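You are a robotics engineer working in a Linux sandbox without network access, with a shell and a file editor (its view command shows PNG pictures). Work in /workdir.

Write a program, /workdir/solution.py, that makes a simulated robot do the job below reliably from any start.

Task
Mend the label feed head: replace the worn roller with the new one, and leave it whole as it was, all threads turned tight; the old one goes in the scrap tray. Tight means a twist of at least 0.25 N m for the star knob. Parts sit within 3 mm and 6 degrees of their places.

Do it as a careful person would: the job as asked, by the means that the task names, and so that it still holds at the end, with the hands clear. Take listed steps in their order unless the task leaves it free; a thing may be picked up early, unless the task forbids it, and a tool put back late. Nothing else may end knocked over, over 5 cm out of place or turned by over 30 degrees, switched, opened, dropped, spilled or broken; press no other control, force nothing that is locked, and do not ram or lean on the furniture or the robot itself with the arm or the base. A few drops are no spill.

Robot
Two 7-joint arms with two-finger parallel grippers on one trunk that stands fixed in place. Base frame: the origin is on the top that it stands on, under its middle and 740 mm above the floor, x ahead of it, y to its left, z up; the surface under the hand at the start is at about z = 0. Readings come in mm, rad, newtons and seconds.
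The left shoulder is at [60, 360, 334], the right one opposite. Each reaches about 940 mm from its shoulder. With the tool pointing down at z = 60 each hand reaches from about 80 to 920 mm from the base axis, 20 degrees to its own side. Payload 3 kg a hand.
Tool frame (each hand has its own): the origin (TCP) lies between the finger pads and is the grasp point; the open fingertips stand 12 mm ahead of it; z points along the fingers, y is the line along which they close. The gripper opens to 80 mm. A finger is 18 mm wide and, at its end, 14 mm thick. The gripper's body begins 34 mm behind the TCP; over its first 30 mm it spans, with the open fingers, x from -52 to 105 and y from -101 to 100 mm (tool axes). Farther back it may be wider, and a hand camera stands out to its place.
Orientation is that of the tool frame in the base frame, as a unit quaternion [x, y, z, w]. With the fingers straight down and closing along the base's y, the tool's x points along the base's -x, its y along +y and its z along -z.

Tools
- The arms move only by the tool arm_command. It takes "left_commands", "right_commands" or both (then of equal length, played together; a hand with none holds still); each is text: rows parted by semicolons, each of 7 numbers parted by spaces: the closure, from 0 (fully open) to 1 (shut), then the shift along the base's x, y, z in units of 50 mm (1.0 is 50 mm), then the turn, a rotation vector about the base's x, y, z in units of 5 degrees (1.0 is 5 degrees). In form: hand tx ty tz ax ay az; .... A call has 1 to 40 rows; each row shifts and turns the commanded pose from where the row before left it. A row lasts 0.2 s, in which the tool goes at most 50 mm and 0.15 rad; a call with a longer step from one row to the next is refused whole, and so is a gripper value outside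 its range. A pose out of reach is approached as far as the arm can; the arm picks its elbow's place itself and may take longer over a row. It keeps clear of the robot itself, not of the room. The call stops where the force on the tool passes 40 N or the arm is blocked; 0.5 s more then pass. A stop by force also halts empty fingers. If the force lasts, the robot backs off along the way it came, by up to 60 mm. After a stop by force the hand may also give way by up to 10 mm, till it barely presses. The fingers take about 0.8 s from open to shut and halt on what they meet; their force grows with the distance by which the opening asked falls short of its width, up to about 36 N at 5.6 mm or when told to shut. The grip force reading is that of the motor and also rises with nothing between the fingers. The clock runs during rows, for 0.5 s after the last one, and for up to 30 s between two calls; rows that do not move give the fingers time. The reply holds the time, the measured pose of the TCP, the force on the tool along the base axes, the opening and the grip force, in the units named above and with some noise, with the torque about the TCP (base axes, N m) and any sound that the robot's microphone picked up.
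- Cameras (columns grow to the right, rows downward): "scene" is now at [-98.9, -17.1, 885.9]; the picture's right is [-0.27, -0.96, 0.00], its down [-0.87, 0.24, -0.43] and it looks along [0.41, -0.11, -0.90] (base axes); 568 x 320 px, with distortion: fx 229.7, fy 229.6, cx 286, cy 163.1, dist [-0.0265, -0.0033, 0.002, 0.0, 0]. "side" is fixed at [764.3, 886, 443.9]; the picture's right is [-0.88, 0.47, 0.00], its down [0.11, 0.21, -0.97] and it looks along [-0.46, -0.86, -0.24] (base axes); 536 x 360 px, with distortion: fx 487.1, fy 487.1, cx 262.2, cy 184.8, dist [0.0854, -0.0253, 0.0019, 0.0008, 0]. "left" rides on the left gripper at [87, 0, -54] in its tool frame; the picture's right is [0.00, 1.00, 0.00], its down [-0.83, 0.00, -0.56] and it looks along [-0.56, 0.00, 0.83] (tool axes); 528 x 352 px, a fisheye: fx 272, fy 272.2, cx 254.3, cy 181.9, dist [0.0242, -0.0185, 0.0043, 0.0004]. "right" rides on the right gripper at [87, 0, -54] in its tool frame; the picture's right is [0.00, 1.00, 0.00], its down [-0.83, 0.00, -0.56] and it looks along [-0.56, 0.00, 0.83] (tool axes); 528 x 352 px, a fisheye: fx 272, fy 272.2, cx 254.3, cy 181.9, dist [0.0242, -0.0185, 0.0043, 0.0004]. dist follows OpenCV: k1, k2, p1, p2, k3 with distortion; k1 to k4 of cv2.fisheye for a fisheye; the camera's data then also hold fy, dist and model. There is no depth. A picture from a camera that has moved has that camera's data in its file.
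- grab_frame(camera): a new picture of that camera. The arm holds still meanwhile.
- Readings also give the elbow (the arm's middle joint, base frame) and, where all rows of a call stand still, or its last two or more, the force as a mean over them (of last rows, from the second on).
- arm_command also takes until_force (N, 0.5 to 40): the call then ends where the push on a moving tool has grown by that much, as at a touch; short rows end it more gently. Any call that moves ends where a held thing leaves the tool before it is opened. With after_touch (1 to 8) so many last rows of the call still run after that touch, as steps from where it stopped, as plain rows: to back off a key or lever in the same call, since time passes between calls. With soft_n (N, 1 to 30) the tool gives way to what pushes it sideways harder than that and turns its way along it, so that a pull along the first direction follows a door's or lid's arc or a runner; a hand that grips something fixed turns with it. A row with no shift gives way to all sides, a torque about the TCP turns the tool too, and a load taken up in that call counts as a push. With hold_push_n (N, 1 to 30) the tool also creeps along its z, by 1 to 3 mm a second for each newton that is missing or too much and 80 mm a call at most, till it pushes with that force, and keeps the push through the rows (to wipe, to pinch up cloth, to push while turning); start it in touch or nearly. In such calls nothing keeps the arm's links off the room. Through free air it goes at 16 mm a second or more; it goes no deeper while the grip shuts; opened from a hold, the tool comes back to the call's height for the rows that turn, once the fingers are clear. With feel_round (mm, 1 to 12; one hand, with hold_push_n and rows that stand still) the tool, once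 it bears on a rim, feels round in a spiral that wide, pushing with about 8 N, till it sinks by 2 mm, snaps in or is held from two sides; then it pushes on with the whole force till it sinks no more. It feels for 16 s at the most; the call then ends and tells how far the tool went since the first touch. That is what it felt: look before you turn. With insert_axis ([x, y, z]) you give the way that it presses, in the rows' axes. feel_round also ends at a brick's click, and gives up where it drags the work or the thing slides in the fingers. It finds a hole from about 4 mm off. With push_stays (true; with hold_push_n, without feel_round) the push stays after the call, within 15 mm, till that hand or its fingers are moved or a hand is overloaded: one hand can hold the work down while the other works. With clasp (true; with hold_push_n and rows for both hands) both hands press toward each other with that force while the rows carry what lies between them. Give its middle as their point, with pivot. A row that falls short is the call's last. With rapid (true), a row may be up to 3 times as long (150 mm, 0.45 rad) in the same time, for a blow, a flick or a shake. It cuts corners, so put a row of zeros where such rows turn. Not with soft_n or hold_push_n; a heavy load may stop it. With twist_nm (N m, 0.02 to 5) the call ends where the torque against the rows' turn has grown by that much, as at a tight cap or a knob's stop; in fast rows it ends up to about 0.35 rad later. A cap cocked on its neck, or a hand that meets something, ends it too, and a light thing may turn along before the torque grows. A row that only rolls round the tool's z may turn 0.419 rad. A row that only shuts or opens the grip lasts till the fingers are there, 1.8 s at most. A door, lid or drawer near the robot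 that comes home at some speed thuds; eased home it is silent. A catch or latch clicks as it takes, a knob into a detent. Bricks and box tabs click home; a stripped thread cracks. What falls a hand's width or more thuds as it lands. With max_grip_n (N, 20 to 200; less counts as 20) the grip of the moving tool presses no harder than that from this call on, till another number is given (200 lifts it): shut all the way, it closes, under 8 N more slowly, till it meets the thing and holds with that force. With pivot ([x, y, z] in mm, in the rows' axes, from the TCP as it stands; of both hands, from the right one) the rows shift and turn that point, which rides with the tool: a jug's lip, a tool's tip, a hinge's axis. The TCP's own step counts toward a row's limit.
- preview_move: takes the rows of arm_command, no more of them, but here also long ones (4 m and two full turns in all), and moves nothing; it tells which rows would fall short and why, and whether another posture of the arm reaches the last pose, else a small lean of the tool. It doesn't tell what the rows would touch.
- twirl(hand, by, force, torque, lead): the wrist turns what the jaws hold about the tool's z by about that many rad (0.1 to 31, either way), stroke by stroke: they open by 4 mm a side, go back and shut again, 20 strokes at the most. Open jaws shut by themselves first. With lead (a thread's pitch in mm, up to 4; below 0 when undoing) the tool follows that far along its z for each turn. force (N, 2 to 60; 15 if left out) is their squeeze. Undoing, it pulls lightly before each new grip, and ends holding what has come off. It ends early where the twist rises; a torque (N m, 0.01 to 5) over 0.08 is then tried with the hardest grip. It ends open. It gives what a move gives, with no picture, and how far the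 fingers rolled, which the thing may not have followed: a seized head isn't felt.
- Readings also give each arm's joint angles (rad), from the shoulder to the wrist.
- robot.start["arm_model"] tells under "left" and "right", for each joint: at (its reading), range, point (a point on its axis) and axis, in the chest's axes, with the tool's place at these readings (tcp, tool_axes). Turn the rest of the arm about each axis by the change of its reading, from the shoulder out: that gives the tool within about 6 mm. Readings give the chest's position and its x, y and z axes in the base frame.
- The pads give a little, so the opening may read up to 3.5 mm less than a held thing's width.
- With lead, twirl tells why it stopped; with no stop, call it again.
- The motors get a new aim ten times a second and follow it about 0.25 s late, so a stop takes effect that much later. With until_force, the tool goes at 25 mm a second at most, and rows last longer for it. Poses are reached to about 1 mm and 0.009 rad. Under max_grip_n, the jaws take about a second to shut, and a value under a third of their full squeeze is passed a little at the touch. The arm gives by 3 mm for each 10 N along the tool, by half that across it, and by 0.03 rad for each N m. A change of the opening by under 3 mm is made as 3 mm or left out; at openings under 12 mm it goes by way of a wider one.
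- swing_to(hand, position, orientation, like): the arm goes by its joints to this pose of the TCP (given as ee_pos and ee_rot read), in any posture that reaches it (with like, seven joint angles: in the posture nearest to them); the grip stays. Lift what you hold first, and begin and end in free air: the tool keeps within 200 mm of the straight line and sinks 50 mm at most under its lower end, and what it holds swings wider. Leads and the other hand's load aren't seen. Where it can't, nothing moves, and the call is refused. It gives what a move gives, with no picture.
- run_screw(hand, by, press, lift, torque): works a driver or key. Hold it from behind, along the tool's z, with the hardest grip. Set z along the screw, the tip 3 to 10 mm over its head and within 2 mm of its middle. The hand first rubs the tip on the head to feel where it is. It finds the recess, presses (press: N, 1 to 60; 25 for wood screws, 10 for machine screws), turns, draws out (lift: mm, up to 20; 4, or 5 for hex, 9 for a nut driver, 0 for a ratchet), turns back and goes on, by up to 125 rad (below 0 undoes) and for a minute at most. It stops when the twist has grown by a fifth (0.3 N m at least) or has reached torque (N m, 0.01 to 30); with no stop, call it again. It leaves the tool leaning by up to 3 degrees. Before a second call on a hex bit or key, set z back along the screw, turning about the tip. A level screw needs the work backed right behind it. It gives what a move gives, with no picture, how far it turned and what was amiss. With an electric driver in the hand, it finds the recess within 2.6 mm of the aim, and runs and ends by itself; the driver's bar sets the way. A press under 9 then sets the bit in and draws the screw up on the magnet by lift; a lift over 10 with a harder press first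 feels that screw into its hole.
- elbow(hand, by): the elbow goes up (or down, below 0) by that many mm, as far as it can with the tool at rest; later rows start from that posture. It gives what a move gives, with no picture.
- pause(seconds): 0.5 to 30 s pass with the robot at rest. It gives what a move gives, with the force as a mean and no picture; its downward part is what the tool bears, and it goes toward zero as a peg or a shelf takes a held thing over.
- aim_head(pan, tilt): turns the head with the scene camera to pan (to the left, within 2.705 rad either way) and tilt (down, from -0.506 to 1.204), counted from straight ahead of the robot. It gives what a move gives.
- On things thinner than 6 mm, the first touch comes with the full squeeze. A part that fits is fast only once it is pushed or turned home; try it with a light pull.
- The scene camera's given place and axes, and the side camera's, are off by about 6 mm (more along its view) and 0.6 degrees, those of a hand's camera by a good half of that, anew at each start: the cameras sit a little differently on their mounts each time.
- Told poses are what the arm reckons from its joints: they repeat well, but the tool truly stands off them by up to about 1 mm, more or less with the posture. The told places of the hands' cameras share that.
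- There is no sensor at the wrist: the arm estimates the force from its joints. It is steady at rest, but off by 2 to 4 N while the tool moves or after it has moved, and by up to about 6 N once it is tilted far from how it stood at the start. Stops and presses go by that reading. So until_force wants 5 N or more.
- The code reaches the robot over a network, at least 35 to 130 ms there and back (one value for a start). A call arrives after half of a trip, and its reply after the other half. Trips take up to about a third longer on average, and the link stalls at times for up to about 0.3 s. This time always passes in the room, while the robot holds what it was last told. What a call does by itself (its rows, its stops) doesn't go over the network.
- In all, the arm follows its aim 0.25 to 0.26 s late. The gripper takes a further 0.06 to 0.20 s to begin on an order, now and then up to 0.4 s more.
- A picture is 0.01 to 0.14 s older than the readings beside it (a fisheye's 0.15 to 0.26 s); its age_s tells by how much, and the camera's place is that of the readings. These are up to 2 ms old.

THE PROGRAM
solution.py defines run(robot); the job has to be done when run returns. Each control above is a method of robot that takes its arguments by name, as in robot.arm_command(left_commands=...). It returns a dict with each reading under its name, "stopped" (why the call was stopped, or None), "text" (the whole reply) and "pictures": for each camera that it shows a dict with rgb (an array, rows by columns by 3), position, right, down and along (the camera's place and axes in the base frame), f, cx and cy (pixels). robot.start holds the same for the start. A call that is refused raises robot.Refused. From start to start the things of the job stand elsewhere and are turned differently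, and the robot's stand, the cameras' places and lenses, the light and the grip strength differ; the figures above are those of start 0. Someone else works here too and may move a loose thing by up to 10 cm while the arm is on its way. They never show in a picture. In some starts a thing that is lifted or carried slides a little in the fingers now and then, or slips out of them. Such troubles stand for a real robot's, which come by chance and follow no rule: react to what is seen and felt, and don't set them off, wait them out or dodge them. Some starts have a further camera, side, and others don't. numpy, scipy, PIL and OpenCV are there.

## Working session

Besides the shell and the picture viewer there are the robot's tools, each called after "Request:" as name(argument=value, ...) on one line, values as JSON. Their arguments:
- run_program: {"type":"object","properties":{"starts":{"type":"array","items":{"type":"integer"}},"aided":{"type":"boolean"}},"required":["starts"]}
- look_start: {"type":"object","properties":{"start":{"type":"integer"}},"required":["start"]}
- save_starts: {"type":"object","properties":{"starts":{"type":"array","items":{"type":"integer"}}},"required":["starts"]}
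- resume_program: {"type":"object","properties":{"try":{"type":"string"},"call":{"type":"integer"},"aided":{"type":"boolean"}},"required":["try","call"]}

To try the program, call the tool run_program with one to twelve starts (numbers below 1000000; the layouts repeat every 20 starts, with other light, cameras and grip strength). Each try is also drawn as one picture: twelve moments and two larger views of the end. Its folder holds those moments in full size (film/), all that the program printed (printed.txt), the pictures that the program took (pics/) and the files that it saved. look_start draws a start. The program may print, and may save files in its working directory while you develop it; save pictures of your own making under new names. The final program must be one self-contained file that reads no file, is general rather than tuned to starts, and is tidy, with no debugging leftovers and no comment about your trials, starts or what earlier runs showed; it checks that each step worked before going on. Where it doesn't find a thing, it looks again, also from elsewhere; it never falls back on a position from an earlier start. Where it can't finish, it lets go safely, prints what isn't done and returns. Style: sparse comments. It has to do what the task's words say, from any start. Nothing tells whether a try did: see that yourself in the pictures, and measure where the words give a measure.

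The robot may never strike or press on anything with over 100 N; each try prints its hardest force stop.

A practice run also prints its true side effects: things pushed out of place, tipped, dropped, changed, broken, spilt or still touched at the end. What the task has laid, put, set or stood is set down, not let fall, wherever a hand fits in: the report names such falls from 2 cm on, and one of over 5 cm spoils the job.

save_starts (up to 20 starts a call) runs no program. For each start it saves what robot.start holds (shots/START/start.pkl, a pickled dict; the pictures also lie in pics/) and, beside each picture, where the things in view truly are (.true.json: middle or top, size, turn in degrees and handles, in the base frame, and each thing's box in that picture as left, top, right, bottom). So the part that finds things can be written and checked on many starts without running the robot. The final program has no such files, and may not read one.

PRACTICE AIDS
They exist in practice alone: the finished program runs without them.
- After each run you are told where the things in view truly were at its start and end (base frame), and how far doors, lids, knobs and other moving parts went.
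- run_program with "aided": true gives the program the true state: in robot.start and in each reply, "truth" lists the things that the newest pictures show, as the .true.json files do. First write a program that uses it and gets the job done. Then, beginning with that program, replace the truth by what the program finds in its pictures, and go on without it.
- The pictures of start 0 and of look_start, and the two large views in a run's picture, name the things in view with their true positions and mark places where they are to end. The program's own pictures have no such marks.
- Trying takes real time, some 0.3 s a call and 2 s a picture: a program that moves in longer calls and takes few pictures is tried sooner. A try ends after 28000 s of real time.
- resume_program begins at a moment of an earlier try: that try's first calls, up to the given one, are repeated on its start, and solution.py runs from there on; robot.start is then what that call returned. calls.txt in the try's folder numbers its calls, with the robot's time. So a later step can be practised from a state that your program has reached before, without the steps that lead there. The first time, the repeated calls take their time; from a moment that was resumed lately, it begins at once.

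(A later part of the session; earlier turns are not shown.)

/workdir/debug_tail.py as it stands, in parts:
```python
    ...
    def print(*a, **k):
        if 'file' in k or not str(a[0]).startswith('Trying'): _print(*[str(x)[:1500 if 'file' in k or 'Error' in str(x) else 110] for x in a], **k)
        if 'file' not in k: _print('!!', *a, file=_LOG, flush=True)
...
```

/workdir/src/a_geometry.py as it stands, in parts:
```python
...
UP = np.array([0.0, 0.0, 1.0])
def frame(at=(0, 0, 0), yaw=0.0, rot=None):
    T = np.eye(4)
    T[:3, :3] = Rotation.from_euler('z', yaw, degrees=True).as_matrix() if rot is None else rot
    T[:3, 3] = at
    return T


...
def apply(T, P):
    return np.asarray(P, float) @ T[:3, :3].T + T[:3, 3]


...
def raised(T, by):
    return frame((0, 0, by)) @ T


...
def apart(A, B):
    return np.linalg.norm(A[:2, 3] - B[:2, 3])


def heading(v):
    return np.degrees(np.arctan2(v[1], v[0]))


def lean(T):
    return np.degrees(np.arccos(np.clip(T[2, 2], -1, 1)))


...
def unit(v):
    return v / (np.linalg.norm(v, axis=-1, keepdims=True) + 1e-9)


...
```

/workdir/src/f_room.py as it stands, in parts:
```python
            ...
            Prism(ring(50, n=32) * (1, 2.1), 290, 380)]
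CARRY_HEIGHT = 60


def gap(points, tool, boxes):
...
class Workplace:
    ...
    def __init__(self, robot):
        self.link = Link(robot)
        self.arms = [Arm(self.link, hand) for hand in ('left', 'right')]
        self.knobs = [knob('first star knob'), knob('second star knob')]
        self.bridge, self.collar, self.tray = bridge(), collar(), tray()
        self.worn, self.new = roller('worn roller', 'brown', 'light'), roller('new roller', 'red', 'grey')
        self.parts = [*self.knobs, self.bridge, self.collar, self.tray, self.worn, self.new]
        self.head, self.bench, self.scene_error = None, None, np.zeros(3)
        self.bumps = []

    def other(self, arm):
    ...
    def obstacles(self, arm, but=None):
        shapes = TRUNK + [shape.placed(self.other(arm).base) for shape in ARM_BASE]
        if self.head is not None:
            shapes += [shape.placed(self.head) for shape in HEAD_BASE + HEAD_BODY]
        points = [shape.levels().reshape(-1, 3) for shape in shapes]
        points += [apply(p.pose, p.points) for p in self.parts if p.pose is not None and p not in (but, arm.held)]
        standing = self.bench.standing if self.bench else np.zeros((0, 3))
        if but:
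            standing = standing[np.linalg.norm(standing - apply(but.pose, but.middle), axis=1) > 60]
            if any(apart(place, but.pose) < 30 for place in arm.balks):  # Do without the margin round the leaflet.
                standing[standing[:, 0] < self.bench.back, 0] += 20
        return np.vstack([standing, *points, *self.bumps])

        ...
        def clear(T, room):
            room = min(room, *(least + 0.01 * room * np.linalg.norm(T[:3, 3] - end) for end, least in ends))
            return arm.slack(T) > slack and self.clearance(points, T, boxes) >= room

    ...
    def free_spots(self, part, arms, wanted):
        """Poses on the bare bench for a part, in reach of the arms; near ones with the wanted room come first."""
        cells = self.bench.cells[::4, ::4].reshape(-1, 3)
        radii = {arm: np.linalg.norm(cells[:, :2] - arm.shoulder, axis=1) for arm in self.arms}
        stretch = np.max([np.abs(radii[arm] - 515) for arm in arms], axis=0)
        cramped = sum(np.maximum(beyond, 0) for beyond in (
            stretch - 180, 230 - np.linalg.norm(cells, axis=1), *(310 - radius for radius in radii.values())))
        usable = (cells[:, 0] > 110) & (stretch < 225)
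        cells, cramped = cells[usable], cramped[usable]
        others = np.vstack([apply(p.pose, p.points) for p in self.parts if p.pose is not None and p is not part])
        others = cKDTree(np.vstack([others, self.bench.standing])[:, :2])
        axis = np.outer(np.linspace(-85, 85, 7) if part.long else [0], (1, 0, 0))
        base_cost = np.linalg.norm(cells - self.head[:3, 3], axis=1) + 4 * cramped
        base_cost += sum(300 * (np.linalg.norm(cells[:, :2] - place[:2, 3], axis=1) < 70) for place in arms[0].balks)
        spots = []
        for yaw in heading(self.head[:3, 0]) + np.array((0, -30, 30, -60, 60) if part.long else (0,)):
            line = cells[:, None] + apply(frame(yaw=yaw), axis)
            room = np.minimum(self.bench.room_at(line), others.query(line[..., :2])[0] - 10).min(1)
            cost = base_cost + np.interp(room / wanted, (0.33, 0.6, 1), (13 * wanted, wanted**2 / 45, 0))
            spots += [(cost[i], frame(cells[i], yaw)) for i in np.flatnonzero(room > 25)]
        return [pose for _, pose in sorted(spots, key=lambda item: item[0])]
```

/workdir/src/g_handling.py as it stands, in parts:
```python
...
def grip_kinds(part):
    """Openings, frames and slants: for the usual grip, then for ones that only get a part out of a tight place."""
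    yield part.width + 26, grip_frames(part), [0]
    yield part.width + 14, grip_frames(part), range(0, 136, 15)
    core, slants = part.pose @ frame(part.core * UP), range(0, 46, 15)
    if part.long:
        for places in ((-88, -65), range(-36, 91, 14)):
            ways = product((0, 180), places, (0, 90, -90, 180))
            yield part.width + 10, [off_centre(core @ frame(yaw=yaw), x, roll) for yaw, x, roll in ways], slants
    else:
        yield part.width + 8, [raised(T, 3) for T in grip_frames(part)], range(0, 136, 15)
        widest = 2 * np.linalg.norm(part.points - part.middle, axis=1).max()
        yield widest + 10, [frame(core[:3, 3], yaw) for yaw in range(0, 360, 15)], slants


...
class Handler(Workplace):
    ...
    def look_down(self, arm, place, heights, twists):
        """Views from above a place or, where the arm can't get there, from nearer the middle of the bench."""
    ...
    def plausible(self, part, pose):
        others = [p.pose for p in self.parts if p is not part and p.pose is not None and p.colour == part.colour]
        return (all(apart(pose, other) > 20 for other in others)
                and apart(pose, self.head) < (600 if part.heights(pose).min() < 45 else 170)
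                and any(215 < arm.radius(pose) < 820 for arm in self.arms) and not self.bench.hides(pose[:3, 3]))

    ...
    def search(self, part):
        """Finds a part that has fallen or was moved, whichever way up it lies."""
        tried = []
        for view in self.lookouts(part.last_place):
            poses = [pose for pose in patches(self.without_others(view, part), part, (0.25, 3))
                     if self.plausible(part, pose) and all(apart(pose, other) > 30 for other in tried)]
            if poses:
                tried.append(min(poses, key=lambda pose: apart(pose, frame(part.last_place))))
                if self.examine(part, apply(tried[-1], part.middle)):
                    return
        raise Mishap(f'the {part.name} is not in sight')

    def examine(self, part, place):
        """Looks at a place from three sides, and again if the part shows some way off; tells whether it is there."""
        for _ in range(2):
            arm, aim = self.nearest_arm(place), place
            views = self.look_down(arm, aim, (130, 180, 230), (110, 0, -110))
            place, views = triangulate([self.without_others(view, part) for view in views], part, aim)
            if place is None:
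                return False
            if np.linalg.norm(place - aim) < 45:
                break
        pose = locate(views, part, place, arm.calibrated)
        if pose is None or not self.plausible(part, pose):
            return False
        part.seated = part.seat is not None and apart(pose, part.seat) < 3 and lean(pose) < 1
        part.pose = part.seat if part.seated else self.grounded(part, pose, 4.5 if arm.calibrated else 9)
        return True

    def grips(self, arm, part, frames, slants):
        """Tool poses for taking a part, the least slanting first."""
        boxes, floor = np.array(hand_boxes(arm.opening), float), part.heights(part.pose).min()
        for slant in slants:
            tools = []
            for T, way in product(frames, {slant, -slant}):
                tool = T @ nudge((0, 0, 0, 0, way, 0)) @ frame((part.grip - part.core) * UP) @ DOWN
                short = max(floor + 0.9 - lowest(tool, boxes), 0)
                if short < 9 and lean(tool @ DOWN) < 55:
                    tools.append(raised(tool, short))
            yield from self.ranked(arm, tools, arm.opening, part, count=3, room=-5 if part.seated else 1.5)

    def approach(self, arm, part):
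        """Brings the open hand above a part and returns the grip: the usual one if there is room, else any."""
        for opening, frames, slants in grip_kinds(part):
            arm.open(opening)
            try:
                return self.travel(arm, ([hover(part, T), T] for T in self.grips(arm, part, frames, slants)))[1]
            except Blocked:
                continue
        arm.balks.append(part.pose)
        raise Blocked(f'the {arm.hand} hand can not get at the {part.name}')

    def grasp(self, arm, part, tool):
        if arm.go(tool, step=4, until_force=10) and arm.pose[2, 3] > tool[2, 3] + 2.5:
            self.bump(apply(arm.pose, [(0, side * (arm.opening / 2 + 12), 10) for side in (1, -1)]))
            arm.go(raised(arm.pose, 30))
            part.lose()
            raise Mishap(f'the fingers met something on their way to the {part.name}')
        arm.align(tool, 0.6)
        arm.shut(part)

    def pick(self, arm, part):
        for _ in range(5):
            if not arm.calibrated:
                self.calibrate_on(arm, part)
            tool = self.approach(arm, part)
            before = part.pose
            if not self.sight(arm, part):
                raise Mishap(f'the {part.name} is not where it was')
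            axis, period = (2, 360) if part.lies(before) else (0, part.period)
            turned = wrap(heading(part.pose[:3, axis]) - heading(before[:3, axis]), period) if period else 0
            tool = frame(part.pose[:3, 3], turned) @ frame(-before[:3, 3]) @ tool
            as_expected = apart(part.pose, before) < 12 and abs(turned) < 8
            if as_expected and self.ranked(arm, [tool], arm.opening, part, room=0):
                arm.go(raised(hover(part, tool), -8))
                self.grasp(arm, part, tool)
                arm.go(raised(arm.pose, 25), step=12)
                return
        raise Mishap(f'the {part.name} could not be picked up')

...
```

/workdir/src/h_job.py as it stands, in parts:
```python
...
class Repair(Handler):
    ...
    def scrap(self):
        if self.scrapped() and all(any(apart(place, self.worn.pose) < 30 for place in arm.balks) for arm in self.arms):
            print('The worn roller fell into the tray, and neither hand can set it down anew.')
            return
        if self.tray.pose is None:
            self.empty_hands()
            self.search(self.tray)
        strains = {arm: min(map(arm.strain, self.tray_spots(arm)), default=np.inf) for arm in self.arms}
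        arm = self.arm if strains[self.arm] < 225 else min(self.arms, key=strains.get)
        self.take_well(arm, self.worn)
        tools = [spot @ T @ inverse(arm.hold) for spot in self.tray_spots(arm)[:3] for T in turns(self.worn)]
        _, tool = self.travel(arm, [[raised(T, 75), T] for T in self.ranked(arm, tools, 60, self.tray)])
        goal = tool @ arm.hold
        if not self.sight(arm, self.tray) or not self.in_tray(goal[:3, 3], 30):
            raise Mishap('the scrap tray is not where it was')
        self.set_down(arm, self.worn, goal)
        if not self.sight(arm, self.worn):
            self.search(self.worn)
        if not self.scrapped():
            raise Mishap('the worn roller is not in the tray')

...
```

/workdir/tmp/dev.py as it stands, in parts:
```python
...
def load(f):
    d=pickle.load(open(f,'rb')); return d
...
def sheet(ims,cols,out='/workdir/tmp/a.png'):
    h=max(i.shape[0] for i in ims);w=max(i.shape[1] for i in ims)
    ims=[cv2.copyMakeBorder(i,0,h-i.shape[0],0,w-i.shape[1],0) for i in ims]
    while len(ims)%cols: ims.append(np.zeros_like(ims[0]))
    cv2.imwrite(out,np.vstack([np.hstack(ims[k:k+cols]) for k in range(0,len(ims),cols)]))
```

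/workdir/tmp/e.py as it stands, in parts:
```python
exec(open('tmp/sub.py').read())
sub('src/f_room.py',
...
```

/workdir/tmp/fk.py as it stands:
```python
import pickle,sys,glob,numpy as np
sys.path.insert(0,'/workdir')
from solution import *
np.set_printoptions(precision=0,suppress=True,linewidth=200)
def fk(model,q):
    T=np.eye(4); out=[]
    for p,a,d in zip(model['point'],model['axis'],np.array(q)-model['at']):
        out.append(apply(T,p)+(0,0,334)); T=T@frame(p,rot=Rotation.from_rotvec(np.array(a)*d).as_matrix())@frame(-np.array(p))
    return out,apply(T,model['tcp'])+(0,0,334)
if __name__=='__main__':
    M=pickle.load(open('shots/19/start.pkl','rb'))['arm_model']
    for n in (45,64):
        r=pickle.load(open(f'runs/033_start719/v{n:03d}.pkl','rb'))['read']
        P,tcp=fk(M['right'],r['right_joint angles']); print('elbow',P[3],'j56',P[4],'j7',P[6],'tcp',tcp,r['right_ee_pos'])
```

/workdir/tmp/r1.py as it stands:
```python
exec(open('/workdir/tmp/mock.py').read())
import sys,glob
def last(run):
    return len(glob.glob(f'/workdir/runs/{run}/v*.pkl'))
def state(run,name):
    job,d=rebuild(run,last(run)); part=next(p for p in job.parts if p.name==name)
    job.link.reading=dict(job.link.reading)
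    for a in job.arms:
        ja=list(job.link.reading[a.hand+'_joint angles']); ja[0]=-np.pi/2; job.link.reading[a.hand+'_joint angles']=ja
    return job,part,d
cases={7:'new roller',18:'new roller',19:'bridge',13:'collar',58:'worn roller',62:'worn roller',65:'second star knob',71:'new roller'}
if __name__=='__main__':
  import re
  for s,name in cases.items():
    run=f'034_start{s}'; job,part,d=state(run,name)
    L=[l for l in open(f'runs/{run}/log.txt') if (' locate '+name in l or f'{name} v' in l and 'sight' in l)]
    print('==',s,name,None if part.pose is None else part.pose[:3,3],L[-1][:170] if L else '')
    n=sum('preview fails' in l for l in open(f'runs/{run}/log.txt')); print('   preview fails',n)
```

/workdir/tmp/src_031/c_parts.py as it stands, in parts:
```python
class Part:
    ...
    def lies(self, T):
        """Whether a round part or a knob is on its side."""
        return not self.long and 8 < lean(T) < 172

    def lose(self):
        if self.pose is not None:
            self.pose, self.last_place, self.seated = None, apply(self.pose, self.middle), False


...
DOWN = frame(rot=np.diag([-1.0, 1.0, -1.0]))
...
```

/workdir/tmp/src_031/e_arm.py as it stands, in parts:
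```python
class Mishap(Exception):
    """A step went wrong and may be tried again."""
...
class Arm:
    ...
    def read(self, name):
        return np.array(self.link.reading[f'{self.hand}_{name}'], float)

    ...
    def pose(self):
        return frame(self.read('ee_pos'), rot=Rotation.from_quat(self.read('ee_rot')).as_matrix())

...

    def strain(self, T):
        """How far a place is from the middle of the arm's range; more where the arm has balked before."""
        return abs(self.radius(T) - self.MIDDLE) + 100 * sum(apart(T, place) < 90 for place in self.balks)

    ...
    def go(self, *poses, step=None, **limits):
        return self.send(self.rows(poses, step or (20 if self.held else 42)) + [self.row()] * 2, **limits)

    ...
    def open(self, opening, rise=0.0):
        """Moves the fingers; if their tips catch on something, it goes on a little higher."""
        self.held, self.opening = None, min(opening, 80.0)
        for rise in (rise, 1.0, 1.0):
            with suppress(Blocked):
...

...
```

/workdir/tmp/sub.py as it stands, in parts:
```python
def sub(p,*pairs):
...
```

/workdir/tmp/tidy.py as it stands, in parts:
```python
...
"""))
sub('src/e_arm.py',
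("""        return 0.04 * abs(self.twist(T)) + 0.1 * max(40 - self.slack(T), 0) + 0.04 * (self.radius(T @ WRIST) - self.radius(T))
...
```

```bash
cd /workdir && grep -A110 '!! dropping second' runs/034_start13/log.txt | grep -v 'previ\|swing\|pause' | cut -c1-170 | sed -n '46,84p'
```

```text
      t=371.3 arm_c r n=4  p=[256.0, 22.2, 154.3] w=49.3 F=[0.6, -1.0, 0.0] Mz=-0.16  q [0.88, 0.89, 0.88]
      t=373.5 arm_c r n=8 {'until_force': 10} p=[254.6, 22.2, 133.4] w=49.3 F=[0.8, -1.1, 1.3] Mz=-0.08 
      t=374.8 arm_c r n=3  p=[255.7, 22.3, 133.4] w=49.3 F=[0.9, -0.9, 0.5] Mz=-0.13 
      t=376.5 arm_c r n=3  p=[255.5, 22.1, 133.4] w=31.2 F=[0.2, -1.6, 0.3] Mz=-0.14 
      t=377.5 arm_c r n=12  p=[256.6, 21.4, 133.5] w=32.4 F=[-0.8, -1.0, 0.9] Mz=-0.71 ['stopped in row 2 : passed its limit at 40 N (the readings are from after the stop
!! Trying again: the right arm was held up: stopped in row 2 (right hand): the force on the tool passed its limit at 40 N (the readings are from after the stop); the comm
  > take_off second star knob t=378.6
  > lay_aside right right t=378.6
    measure_hold  v022 None hold [-0.7  0.1 -0.7] y-63.2 l0.7 at [256.2  21.8 113.3] y-84.8 l0.8 | true [255.0, 22.0, 125.0] y-87.0 l0 err [ 1.1 -0.2 -0.4] q [0.67]
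    stance right v022 [-0.1 -0.   0.1] y0.0 l0.5
      t=384.3 arm_c r n=38  p=[256.7, 21.5, 134.9] w=32.2 F=[0.0, 1.5, -0.5] Mz=-0.41 ['stopped in row 3 : passed its limit at 42 N (the readings are from after the stop)
!! Trying again: the right arm was held up: stopped in row 3 (right hand): the force on the tool passed its limit at 42 N (the readings are from after the stop); the comm
  > take_off second star knob t=385.4
  > lay_aside right right t=385.4
    measure_hold  v023 None hold [-0.9  0.1 -2.3] y-64.1 l0.7 at [256.2  22.  113.1] y-86.3 l0.8 | true [255.0, 22.0, 125.0] y-87.0 l0 err [ 1.  -0.1 -0.6] q [0.71]
    stance right v023 [-0.   0.1  0.1] y-0.0 l0.7
      t=396.9 arm_c r n=40  p=[434.2, -402.5, 81.9] w=31.1 F=[0.0, 1.6, 0.3] Mz=-0.24 
      t=398.5 arm_c r n=5  p=[441.1, -419.4, 52.0] w=31.1 F=[0.9, 0.4, 2.3] Mz=-0.2 
    travel right  v023 -> [ 440.7 -419.7   51.9] yaw [34.1 -0.  -0. ] twist -2
  > set_down right second star knob  t=398.5
    measure_hold  v024 None hold [-1.5  0.5 -4.1] y-62.5 l0.5 at [ 439.8 -419.8   28.4] y-28.1 l0.7 | true [439.0, -421.0, 40.0] y-25.0 l1 err [ 0.7  1.2 -0.3] q (0.65, 0
      t=400.9 arm_c r n=4  p=[441.4, -419.4, 29.4] w=31.1 F=[0.3, 0.2, 1.3] Mz=-0.24 
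      t=402.6 arm_c r n=5 {'until_force': 6} p=[442.0, -419.8, 23.9] w=31.1 F=[0.0, -0.5, 3.3] Mz=-0.2 
      t=403.6 arm_c r n=2  p=[442.1, -420.0, 24.8] w=53.0 F=[-0.1, -0.5, 0.6] Mz=-0.19 
      t=405.1 arm_c r n=4  p=[441.6, -419.8, 50.7] w=53.0 F=[1.0, 0.3, -0.5] Mz=-0.23 
    sight right second star knob v025 True [ 440.6 -420.2    0. ] y-27.5 l0.0 | true [440.0, -421.0, 12.0] y-27.0 l0 err [ 0.6  0.8 -0.7] q [0.76, 0.76, 0.77]
  > take_off bridge t=405.1
  > pull_off bridge t=405.1
      t=406.7 arm_c r n=2  p=[441.6, -419.9, 50.6] w=45.1 F=[1.1, 0.2, -0.7] Mz=-0.23 
      t=413.1 arm_c r n=21  p=[255.5, 100.1, 145.9] w=45.1 F=[0.1, -0.5, 0.2] Mz=-0.2 
    travel right  v025 -> [255.2 100.2 145. ] yaw [90.  0.  0.] twist -22
      t=416.0 arm_c r n=11 {'until_force': 10} p=[256.1, 100.4, 112.3] w=45.1 F=[0.3, -0.6, 1.1] Mz=-0.22 
      t=417.3 arm_c r n=3  p=[255.1, 100.4, 112.2] w=45.1 F=[0.2, -0.6, 1.5] Mz=-0.2 
      t=418.5 arm_c r n=3  p=[254.8, 100.1, 113.1] w=45.1 F=[0.7, -0.1, 0.5] Mz=-0.22 
      t=420.2 arm_c r n=3  p=[254.8, 100.1, 113.2] w=31.2 F=[0.8, -0.6, 0.3] Mz=-0.22 
      t=422.9 arm_c r n=10 {'until_force': 18} p=[254.5, 99.7, 147.1] w=31.2 F=[0.6, -0.2, -3.6] Mz=-0.26 
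  > lay_aside right right t=422.9
    measure_hold  v026 None hold [ 0.4 -0.  -0.3] y180.0 l0.6 at [254.5 100.1 132. ] y-90.0 l0.2 | true [254.0, 99.0, 135.0] y-90.0 l0 err [0.5 1.1 1. ] q [0.9]
    stance right v026 [ 0.  -0.   0.3] y-0.0 l0.6
```

```bash
cd /workdir && for r in 026_start238 025_start218 028_start258; do echo == $r; grep -v 't=[0-9.]* \(previ\|swing\|aim_h\|pause\)' runs/$r/log.txt | grep -A60 'put_back new roller' | grep -v 'preview fails' | cut -c1-150 | grep 'travel\|stopped\|!!\|> ' | head -9; done; diff tmp/src_031/f_room.py src/f_room.py | grep -v '^[0-9-]' | cut -c1-150 | sed -n '30,200p'; diff tmp/src_031/g_handling.py src/g_handling.py; diff tmp/src_031/h_job.py src/h_job.py
```

```text
== 026_start238
  > put_back new roller t=348.8
  > put_on new roller t=348.8
  > pick right new roller t=348.8
    travel right  v023 -> [ 55.4 230.6  84. ] yaw [100.   29.5   5.2] twist -35
  > lay_aside right right t=382.2
    travel right  v026 -> [437.3 -78.8  79.1] yaw [-20.4 -10.5 -28.1] twist -102
  > set_down right new roller  t=398.5
      t=401.8 arm_c r n=5 {'until_force': 6} p=[437.7, -78.8, 49.7] w=39.3 F=[2.6, 0.5, 0.0] Mz=-0.04 ['stopped in row 5 : changed by as much as was a
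  > pick right new roller t=405.5
== 025_start218
  > put_back new roller t=348.9
  > put_on new roller t=348.9
  > pick right new roller t=348.9
    travel right  v023 -> [ 48.6 230.7  84. ] yaw [90. 30. -0.] twist -46
  > lay_aside right right t=382.7
    travel right  v026 -> [ 458.2 -143.5   78.8] yaw [ 60.  26. -15.] twist -14
  > set_down right new roller  t=397.1
  > pick right new roller t=402.7
    travel right  v028 -> [ 459.9 -139.5   84.3] yaw [10. -0.  0.] twist -64
== 028_start258
>                 try:
>                     arm.go(*way)
>                 except Blocked:
>                     arm.balks.append(choice[0])
>                     raise
<         rated = [(gap(points[np.hypot(*(points[:, :2] - T[:2, 3]).T) > 8], T, boxes), T)
>         rated = [(self.clearance(points[np.hypot(*(points[:, :2] - T[:2, 3]).T) > 8], T, boxes), T)
<         if not arm.parked:
>         if arm.parked:
>             return
>         for _ in range(4):
<             try:
>             with suppress(Blocked):
<             except Blocked:
<                 if arm.pose[2, 3] < Arm.HIGH - 30:
<                     self.back_off(arm)
<                     raise
<             arm.swing(90 * arm.side, 490)
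<             arm.parked = True
>             if arm.pose[2, 3] > Arm.HIGH - 30:
>                 arm.swing(90 * arm.side, 490)
>                 arm.parked = True
>                 return
>             self.back_off(arm)
>         raise Blocked(f'the {arm.hand} arm can not get clear of the bench')
<     def free_spots(self, part, arms):
<         """Poses on the bare bench for a part, within reach of the arms; roomy ones near the head come first."""
>     def free_spots(self, part, arms, wanted):
>         """Poses on the bare bench for a part, in reach of the arms; near ones with the wanted room come first."""
>         base_cost += sum(300 * (np.linalg.norm(cells[:, :2] - place[:2, 3], axis=1) < 70) for place in arms[0].balks)
<             cost = base_cost + np.interp(room, (25, 45, 75), (1000, 120, 0))
>             cost = base_cost + np.interp(room / wanted, (0.33, 0.6, 1), (13 * wanted, wanted**2 / 45, 0))
266c266
<         for spot in self.free_spots(part, (arm, taker))[:400]:
---
>         for spot in self.free_spots(part, (arm, taker), 140 if lean(stance) > 6 else 75)[:400]:
2c2
< ATTEMPTS = 9
---
> ATTEMPTS = 12
```

```bash
cd /workdir && cat > tmp/r3.py <<'EOF'
exec(open('/workdir/tmp/mock.py').read())
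ims=[]
for n in (44,45,46):
    d=load(f'runs/034_start47/v{n:03d}.pkl'); ims.append(d['pic']['rgb'][::-1,::-1,::-1].copy())
sheet(ims,3)
EOF
python tmp/r3.py
```

```text
(no output)
```

View /workdir/tmp/a.png

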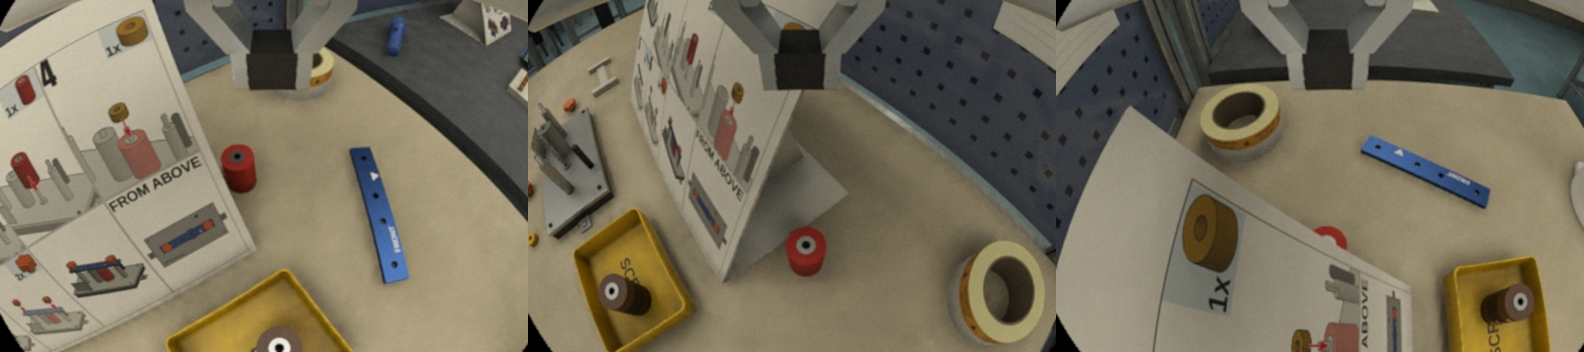

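```bash
cd /workdir && cat > tmp/r4.py <<'EOF'
exec(open('/workdir/tmp/fk.py').read().split("if __name__")[0])
def wrist(sh,T):
    behind=apply(T,-207*UP); t=np.append(sh-behind[:2],0); return behind+88*unit(t-T[:3,2]*(t@T[:3,2]))
errs=[]
for f in glob.glob('runs/03[34]_start*/v*.pkl'):
    d=pickle.load(open(f,'rb')); h=d['hand']
    if h=='scene': continue
    r=d['read']; T=frame(r[h+'_ee_pos'],rot=Rotation.from_quat(r[h+'_ee_rot']).as_matrix())
    if lean(T@DOWN)<14: continue
    s=int(f.split('start')[1].split('/')[0])%20
    M=pickle.load(open(f'shots/{s}/start.pkl','rb'))['arm_model'][h]
    P,tcp=fk(M,r[h+'_joint angles']); w=wrist(np.array(M['point'][0][:2]),T)
    errs.append((np.linalg.norm(w-P[4]).round(),(w-P[4])[2].round(),lean(T@DOWN).round()))
    if '033' in f: print(f,T[:3,3],'true',P[4],'model',w,'elbow',P[3])
e=np.array(errs); print(len(e),np.percentile(e[:,0],[50,90,100]),np.percentile(e[:,1],[0,10,50,90,100]))
EOF
python tmp/r4.py; grep -n 'limit at\|blocked' runs/033_start719/log.txt | cut -c1-200 | head -5; grep -n 'travel\|> ' runs/033_start719/log.txt | cut -c1-140 | tail -22
```

```text
runs/033_start719/v064.pkl [439. 241.  70.] true [285. 213. 230.] model [247. 200. 179.] elbow [163. -78. 463.]
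runs/033_start719/v046.pkl [444. 239.  85.] true [284. 196. 238.] model [256. 191. 199.] elbow [ 78. -58. 456.]
runs/033_start719/v071.pkl [476. 113.  40.] true [376.  54. 233.] model [307.  32. 163.] elbow [ 213. -147.  529.]
runs/033_start719/v069.pkl [476. 112.  51.] true [375.  51. 242.] model [306.  30. 174.] elbow [ 210. -152.  536.]
runs/033_start719/v073.pkl [ 428. -295.  154.] true [ 497. -421.  327.] model [ 327. -382.  336.] elbow [ 216. -474.  597.]
runs/033_start719/v070.pkl [476. 113.  40.] true [376.  54. 233.] model [307.  32. 163.] elbow [ 213. -147.  529.]
runs/033_start719/v072.pkl [ 428. -295.  154.] true [ 497. -421.  327.] model [ 327. -382.  336.] elbow [ 216. -474.  597.]
runs/033_start719/v042.pkl [ 471. -278.   62.] true [ 369. -239.  259.] model [ 264. -312.  142.] elbow [ 172. -201.  596.]
runs/033_start719/v047.pkl [444. 240.  85.] true [284. 196. 237.] model [256. 193. 199.] elbow [ 78. -57. 455.]
runs/033_start719/v049.pkl [442. 241.  85.] true [282. 196. 237.] model [254. 192. 199.] elbow [ 76. -57. 455.]
runs/033_start719/v048.pkl [444. 240.  85.] true [284. 196. 237.] model [256. 193. 199.] elbow [ 78. -57. 455.]
runs/033_start719/v008.pkl [ 466. -274.   51.] true [ 405. -293.  266.] model [ 362. -360.  231.] elbow [ 230. -351.  613.]
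runs/033_start719/v043.pkl [ 470. -280.   44.] true [ 367. -237.  239.] model [ 262. -314.  122.] elbow [ 183. -188.  583.]
runs/033_start719/v045.pkl [444. 239.  85.] true [284. 196. 238.] model [256. 191. 199.] elbow [ 78. -58. 456.]
runs/033_start719/v074.pkl [ 401. -383.   61.] true [ 432. -556.  200.] model [ 301. -464.  246.] elbow [ 236. -543.  540.]
runs/033_start719/v044.pkl [ 470. -280.   44.] true [ 367. -237.  239.] model [ 262. -314.  122.] elbow [ 183. -188.  583.]
runs/033_start719/v056.pkl [491. 224.  51.] true [406. 234. 259.] model [293. 274. 145.] elbow [226. 284. 605.]
runs/034_start59/v033.pkl [ 521. -434.   67.] true [ 606. -420.  275.] model [ 605. -391.  272.] elbow [ 309. -434.  532.]
runs/034_start47/v033.pkl [411.  65.  78.] true [286.   8. 256.] model [317. -37. 255.] elbow [ 111. -144.  573.]
62 [ 30. 165. 175.] [-116.  -69.   -3.    6.   46.]
328:      t=862.5 arm_c r n=40  p=[443.6, 239.7, 85.1] w=35.7 F=[1.8, -1.2, -0.2] Mz=0.03 ['the right forearm leant on something, up to 28 N', 'stopped in row 40 : the arm was blocked (forearm on some
330:!! Trying again: the right arm was held up: stopped in row 40 (right hand): the arm was blocked (forearm on something outside); the commanded pose is now the measured one.
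337:      t=871.3 arm_c r n=6  p=[443.4, 240.2, 85.2] w=35.7 F=[1.9, -0.9, -0.8] Mz=0.02 ['the right forearm leant on something, up to 24 N', 'stopped in row 4 : the arm was blocked (forearm on someth
339:!! Trying again: the right arm was held up: stopped in row 4 (right hand): the arm was blocked (forearm on something outside); the commanded pose is now the measured one.
346:      t=879.1 arm_c r n=6  p=[441.7, 241.1, 84.8] w=35.7 F=[1.3, -0.6, 0.0] Mz=0.05 ['the right forearm leant on something, up to 37 N', 'hardest press of base, trunk or arm so far: 35 N', 'stoppe
466:  > screw_on second star knob t=1094.6
467:  > put_on second star knob t=1094.6
468:  > search second star knob t=1094.6
473:    travel left  v064 -> [440.6 242.7 260. ] yaw [-152.1    0.     0. ] twist -90
475:    travel left  v065 -> [480.5 120.5 241.3] yaw [35.3  0.   0. ] twist 110
477:    travel left  v066 -> [480.5 120.5 241.3] yaw [-74.7   0.    0. ] twist 0
479:    travel left  v067 -> [480.5 120.5 241.3] yaw [-184.7    0.     0. ] twist -110
480:    locate second star knob v068 near [478.7 111.7  -2.5] -> [478.4 111.6  22.8] y-148.9 l179.3 | true [479.0, 113.0, 12.0] y-88.0 l180 
481:  > pick right second star knob t=1121.9
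487:    travel left  v068 -> [464.1 212.9 420. ] yaw [-65.   0.   0.] twist 0
495:    travel right  v068 -> [476.1 111.6  50.9] yaw [180.   0. -45.] twist 86
503:  > lay_aside right right t=1163.1
508:  > screw_on second star knob t=1177.0
509:  > put_on second star knob t=1177.0
511:  > lay_aside right right t=1177.0
523:    travel right  v073 -> [ 399.4 -382.8   60.8] yaw [81.3 31.6 -4.8] twist 40
524:  > set_down right second star knob  t=1186.1
530:  > search second star knob t=1192.7
850:  > withdraw  t=1258.4
884:  > withdraw  t=1270.0
912:  > withdraw  t=1278.0
939:  > withdraw  t=1291.8
```

```bash
cd /workdir && ls runs/033_start719/film; sed -n 322,329p runs/033_start719/log.txt | cut -c1-260; grep -n 'leant' runs/*/log.txt runs/*/printed.txt runs/*/calls.txt 2>/dev/null | grep -v 033_ | cut -c1-220 | head
```

```text
00_0s.png
01_42s.png
02_93s.png
03_135s.png
04_196s.png
05_305s.png
06_424s.png
07_660s.png
08_776s.png
09_909s.png
10_1127s.png
11_1292s.png
      t=845.7 arm_c r n=3  p=[470.8, -279.0, 18.7] w=35.7 F=[1.2, -0.2, 0.7] Mz=-0.03 
      t=847.3 arm_c r n=5  p=[469.8, -279.7, 43.6] w=35.7 F=[1.7, -0.3, -0.6] Mz=-0.05 
    measure_hold  v043 None hold [-2.7  0.  -2.9] y-65.0 l105.9 at [ 457.8 -278.2   32.8] y39.8 l55.7 | true [467.0, -279.0, 39.0] y84.0 l55 err [ 0.  -0.3  0.2] q [0.87]
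  > lay_aside right right t=847.3
    measure_hold  v044 None hold [-2.7  0.  -3. ] y-65.4 l105.9 at [ 457.8 -278.2   32.8] y40.1 l55.7 | true [467.0, -279.0, 39.0] y84.0 l55 err [ 0.  -0.3  0.1] q [0.89]
    stance right v044 [-6.4  6.  15.3] y0.0 l50.9
      t=862.5 arm_c r n=40  p=[443.6, 239.7, 85.1] w=35.7 F=[1.8, -1.2, -0.2] Mz=0.03 ['the right forearm leant on something, up to 28 N', 'stopped in row 40 : the arm was blocked (forearm on something outside)']
      t=863.6 pause l n=1 {'seconds': 0.5} p=[59.6, 849.6, 419.7] w=80.0 F=[-0.1, 0.1, 0.4] Mz=-0.38 
runs/025_start214/log.txt:263:      t=433.6 arm_c r n=40  p=[430.5, 186.0, 47.9] w=35.9 F=[1.6, -0.2, 0.1] Mz=0.15 ['the right forearm leant on something, up to 25 N', 'stopped in row 40 : passed its limit at 40 N (the r
runs/025_start214/log.txt:264:      t=434.6 arm_c r n=2  p=[430.5, 185.9, 47.8] w=35.9 F=[1.4, -0.2, 0.1] Mz=0.16 ['the right forearm leant on something, up to 9 N']
runs/025_start214/log.txt:265:      t=437.9 arm_c r n=8  p=[429.9, 185.8, 41.4] w=35.9 F=[0.8, 0.9, 1.2] Mz=0.18 ['the right forearm leant on something, up to 14 N', 'stopped in row 8 : the arm was blocked']
runs/027_start240/log.txt:628:      t=965.0 arm_c l n=7  p=[254.5, -178.6, 131.8] w=49.3 F=[-0.1, -2.0, -0.3] Mz=-0.16 ['the left forearm leant on something, up to 10 N']
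```

```bash
cd /workdir && cat > tmp/r5.py <<'EOF'
exec(open('/workdir/tmp/fk.py').read().split("if __name__")[0])
for run in ('025_start214','027_start240','033_start719'):
  s=int(run.split('start')[1])%20; Ms=pickle.load(open(f'shots/{s}/start.pkl','rb'))['arm_model']
  for f in sorted(glob.glob(f'runs/{run}/v*.pkl')):
    d=pickle.load(open(f,'rb')); r=d['read']; t=r['time_s']
    if {'025':433<t<440,'027':960<t<975,'033':860<t<866}[run[:3]]:
      h='left' if '027' in run else 'right'; P,tcp=fk(Ms[h],r[h+'_joint angles']); T=frame(r[h+'_ee_pos'],rot=Rotation.from_quat(r[h+'_ee_rot']).as_matrix())
      print(f,t,'tcp',tcp,'lean',round(lean(T@DOWN)),'j7',P[6],'wrist',P[4],'elbow',P[3],'head',d['head'][:3,3],np.array(r[h+'_joint angles'])*57.3)
EOF
python tmp/r5.py; ls runs/025_start214/film; sed -n 624,629p runs/027_start240/log.txt | cut -c1-150
```

```text
runs/033_start719/v045.pkl 863.6 tcp [443. 240.  86.] lean 55 j7 [364. 258. 143.] wrist [284. 196. 238.] elbow [ 78. -58. 456.] head [255.  99.   0.] [-84. -56. 143.  92. -40.  42. -62.]
runs/033_start719/v046.pkl 863.6 tcp [443. 240.  86.] lean 55 j7 [364. 258. 143.] wrist [284. 196. 238.] elbow [ 78. -58. 456.] head [255.  99.   0.] [-84. -56. 143.  92. -40.  42. -62.]
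00_0s.png
01_32s.png
02_73s.png
03_112s.png
04_165s.png
05_233s.png
06_337s.png
07_473s.png
08_689s.png
09_808s.png
10_944s.png
11_1050s.png
      t=958.5 arm_c l n=3  p=[254.9, -178.4, 139.9] w=31.3 F=[0.2, -1.8, -0.9] Mz=-0.06 
      t=960.6 arm_c l n=10 {'until_force': 8} p=[255.4, -178.7, 131.9] w=31.3 F=[1.6, -1.3, 0.3] Mz=-0.12 ['stopped in row 8 : changed by as much as w
      t=961.7 pause l n=1 {'seconds': 0.5} p=[255.4, -178.7, 131.9] w=31.3 F=[4.3, -2.1, -0.3] Mz=-0.15 
      t=963.0 arm_c l n=2  p=[254.4, -178.7, 131.7] w=49.3 F=[1.1, -1.0, 0.5] Mz=-0.13 
      t=965.0 arm_c l n=7  p=[254.5, -178.6, 131.8] w=49.3 F=[-0.1, -2.0, -0.3] Mz=-0.16 ['the left forearm leant on something, up to 10 N']
      t=966.3 arm_c l n=3  p=[255.6, -178.5, 131.8] w=49.3 F=[-0.2, -2.4, 0.5] Mz=-0.1 
```

```bash
cd /workdir && python - <<'EOF'
import cv2,numpy as np,pickle
a=cv2.imread('runs/033_start719/film/09_909s.png'); print(a.shape)
d=pickle.load(open('runs/033_start719/v045.pkl','rb'))['pic']['rgb'][...,::-1]
a=cv2.resize(a,(int(a.shape[1]*528/a.shape[0]),528)); d=cv2.resize(d,None,fx=1.5,fy=1.5)
cv2.imwrite('tmp/a.png',np.hstack([a,d]))
EOF
```

```text
(400, 640, 3)
```

View /workdir/tmp/a.png

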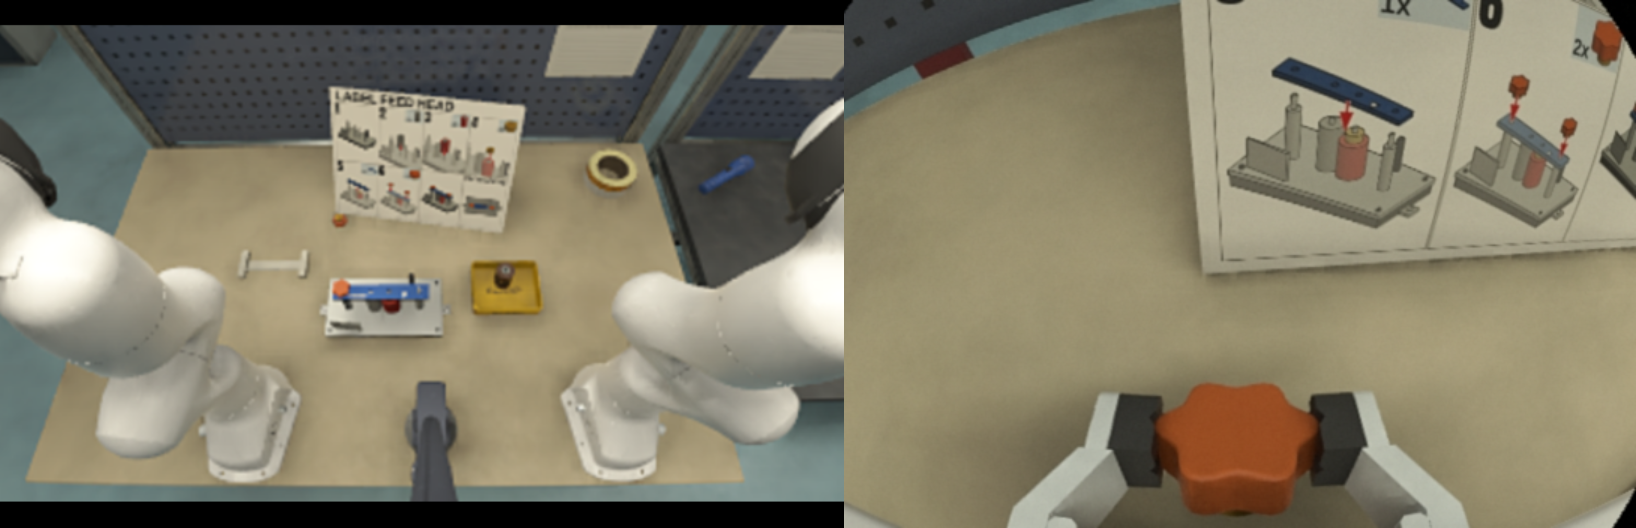

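```bash
cd /workdir && grep -B4 'fingers met something' runs/034_start59/log.txt | grep 'until_force' | cut -c1-150; grep 'travel right' runs/034_start59/log.txt | grep ' 6[0-9]\.[0-9]*\]\| 6[0-9]\. *\]' | cut -c1-100| tail -11; grep -c . runs/034_start59/log.txt; python - <<'EOF'
exec(open('/workdir/tmp/r1.py').read().split("if __name__")[0])
job,part,d=state('034_start59','worn roller'); print(job.bench.back)
import json
for f in glob.glob('shots/19/pics/*scene.true.json')+glob.glob('shots/19/*scene.true.json'):
    for t in (lambda j: j if isinstance(j,list) else j.get('things',j))(json.load(open(f))): 
        if 'roll ' in t['name']+' ' or 'rest' in t['name']: print(t)
EOF
```

```text
      t=465.1 arm_c r n=12 {'until_force': 10} p=[520.5, -432.8, 55.0] w=53.4 F=[-2.2, 2.2, 1.2] Mz=0.09 ['stopped in row 4 : changed by as much as wa
      t=512.5 arm_c r n=11 {'until_force': 10} p=[520.9, -433.2, 55.2] w=53.4 F=[0.3, 2.5, 2.4] Mz=0.25 ['stopped in row 3 : changed by as much as was
      t=546.0 arm_c r n=11 {'until_force': 10} p=[520.0, -432.9, 54.7] w=53.4 F=[-1.0, 1.2, 2.3] Mz=0.24 ['stopped in row 4 : changed by as much as wa
      t=579.5 arm_c r n=11 {'until_force': 10} p=[520.0, -433.1, 54.7] w=53.4 F=[-2.7, 3.0, 0.8] Mz=0.39 ['stopped in row 3 : changed by as much as wa
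      t=626.8 arm_c r n=11 {'until_force': 10} p=[520.6, -433.9, 54.1] w=53.4 F=[-2.5, 2.1, 4.1] Mz=0.2 ['stopped in row 4 : changed by as much as was
      t=660.4 arm_c r n=12 {'until_force': 10} p=[520.7, -433.4, 53.5] w=53.4 F=[-2.6, 1.7, 3.8] Mz=-0.08 ['stopped in row 5 : changed by as much as w
      t=694.8 arm_c r n=12 {'until_force': 10} p=[520.0, -432.5, 53.9] w=53.4 F=[-1.3, 4.2, 2.2] Mz=0.22 ['stopped in row 4 : changed by as much as wa
      t=743.4 arm_c r n=11 {'until_force': 10} p=[520.8, -433.6, 54.8] w=53.4 F=[-0.6, 3.0, 2.5] Mz=0.35 ['stopped in row 4 : changed by as much as wa
      t=777.5 arm_c r n=11 {'until_force': 10} p=[520.3, -433.9, 54.1] w=53.4 F=[-0.8, 2.5, 1.6] Mz=0.22 ['stopped in row 4 : changed by as much as wa
      t=812.3 arm_c r n=11 {'until_force': 10} p=[520.4, -433.8, 54.3] w=53.4 F=[-0.8, 3.5, 2.3] Mz=0.17 ['stopped in row 4 : changed by as much as wa
    travel right  v027 -> [ 466.1 -442.1   64.5] yaw [  8.4   5.  -33.6] twist -25
    travel right  v032 -> [ 520.3 -433.8   68.2] yaw [ 8.9 -7.  44.7] twist -27
    travel right  v037 -> [ 520.2 -433.6   68. ] yaw [ 9.  -7.  44.4] twist -27
    travel right  v042 -> [ 520.2 -433.8   68.1] yaw [ 8.8 -6.9 44.4] twist -27
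    travel right  v047 -> [ 520.2 -433.5   68.1] yaw [ 9.  -7.  44.6] twist -27
    travel right  v052 -> [ 520.4 -433.7   68.1] yaw [ 8.8 -6.9 44.3] twist -27
    travel right  v057 -> [ 520.3 -433.7   68.2] yaw [ 8.9 -7.  44.7] twist -27
    travel right  v062 -> [ 520.2 -433.6   68.2] yaw [ 8.9 -7.  44.3] twist -27
    travel right  v067 -> [ 520.4 -433.9   68.1] yaw [ 8.9 -7.  44.5] twist -27
    travel right  v072 -> [ 520.2 -433.7   68.2] yaw [ 8.9 -6.9 44.2] twist -27
    travel right  v077 -> [ 520.2 -433.5   68.1] yaw [ 8.9 -6.9 44.4] twist -27
489
750.0
{'name': 'parts rest', 'centre': [370.0, 370.0, 8.0], 'size': [160.0, 70.0, 16.0], 'yaw': -90.0, 'tilt': 0, 'foot_top_z': [0.0, 16.0], 'box': [149, 142, 199, 164]}
```

```bash
cd /workdir && cp -r src tmp/src_034 && cat > tmp/e1.py <<'EOF'
exec(open('tmp/sub.py').read())
sub('src/f_room.py',
('''    def free_spots(self, part, arms, wanted):
        """Poses on the bare bench for a part, in reach of the arms; near ones with the wanted room come first."""''',
'''    def free_spots(self, part, arms):
        """Poses on the bare bench for a part, within reach of the arms; roomy ones near the head come first."""'''),
("np.interp(room / wanted, (0.33, 0.6, 1), (13 * wanted, wanted**2 / 45, 0))","np.interp(room, (25, 45, 75), (1000, 120, 0))"),
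("        usable = (cells[:, 0] > 110) & (stretch < 225)\n        cells, cramped = cells[usable], cramped[usable]\n",
 "        away = np.linalg.norm(cells - self.head[:3, 3], axis=1)\n        usable = (cells[:, 0] > 110) & (stretch < 225) & (away < RANGE - 60)\n        cells, base_cost = cells[usable], (away + 4 * cramped)[usable]\n"),
("        base_cost = np.linalg.norm(cells - self.head[:3, 3], axis=1) + 4 * cramped\n",""),
("CARRY_HEIGHT = 60\n","CARRY_HEIGHT = 60\nRANGE = 680  # Things farther from the feed head are not taken for its parts.\n"),
("            if any(apart(place, but.pose) < 30 for place in arm.balks):  # Do","            if arm.balks_at(but.pose):  # Do"),
("        self.bumps = []\n","        self.bumps, self.failed_grips, self.view_twists = [], [], cycle((0, 40, -40))\n"),
)
sub('src/e_arm.py',
('''    def strain(self, T):''','''    def balks_at(self, T, within=30):
        return sum(apart(T, place) < within for place in self.balks)

    def strain(self, T):'''),
("100 * sum(apart(T, place) < 90 for place in self.balks)","100 * self.balks_at(T, 90)"))
sub('src/h_job.py',
("all(any(apart(place, self.worn.pose) < 30 for place in arm.balks) for arm in self.arms)","all(arm.balks_at(self.worn.pose) > 1 for arm in self.arms)"))
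sub('src/g_handling.py',
("self.free_spots(part, (arm, taker), 140 if lean(stance) > 6 else 75)","self.free_spots(part, (arm, taker))"),
("< (600 if part.heights","< (RANGE if part.heights"),
('''        widest = 2 * np.linalg.norm(part.points - part.middle, axis=1).max()
        yield widest + 10, [frame(core[:3, 3], yaw) for yaw in range(0, 360, 15)], slants
''','''        middle = (*apply(part.pose, part.middle)[:2], core[2, 3])
        if part.lies(part.pose):
            yield part.height + 14, [frame(middle, heading(part.pose[:3, 2]) + yaw) for yaw in (90, -90)], slants
        widest = 2 * np.linalg.norm(part.points - part.middle, axis=1).max()
        yield widest + 10, [frame(middle, yaw) for yaw in range(0, 360, 15)], slants


def room_for(arm, part):
    """The room that a grip calls for; less each time that the arm has balked at the part."""
    return -5 if part.seated else max(1.5 - 2.5 * arm.balks_at(part.pose), -8.5)


def alike(a, b):
    return apart(a, b) < 12 and Rotation.from_matrix(a[:3, :3].T @ b[:3, :3]).magnitude() < np.radians(25)
'''),
("            views = self.look_down(arm, aim, (130, 180, 230), (110, 0, -110))\n",
 "            views = self.look_down(arm, aim, (130, 180, 230), np.clip(np.add((110, 0, -110), twist), -125, 125))\n"),
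("    def examine(self, part, place):","    def examine(self, part, place, twist):"),
("self.examine(part, apply(tried[-1], part.middle))","self.examine(part, apply(tried[-1], part.middle), twist)"),
("        tried = []\n        for view in self.lookouts","        tried, twist = [], next(self.view_twists)\n        for view in self.lookouts"),
("                if short < 9 and lean(tool @ DOWN) < 55:\n","                if short < 9 and lean(tool @ DOWN) < 55 and not any(alike(tool, failed) for failed in self.failed_grips):\n"),
("room=-5 if part.seated else 1.5)","room=room_for(arm, part))"),
("        arm.balks.append(part.pose)\n        raise Blocked","        arm.balks.append(part.pose)\n        self.bumps.clear()\n        raise Blocked"),
("            arm.go(raised(arm.pose, 30))\n            part.lose()\n            raise Mishap(f'the fingers met","            self.failed_grips += [] if part.seated else [tool]\n            arm.go(raised(arm.pose, 30))\n            part.lose()\n            raise Mishap(f'the fingers met"),
("arm.opening, part, room=0)","arm.opening, part, room=room_for(arm, part) - 1.5)"),
)
EOF
python tmp/e1.py && grep -n 'import' src/a_geometry.py
```

```text
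2:from contextlib import suppress
3:from functools import partial
4:from itertools import combinations, islice, product
6:import cv2
7:import numpy as np
8:from scipy.ndimage import maximum_filter1d
9:from scipy.spatial import cKDTree
10:from scipy.spatial.transform import Rotation
```

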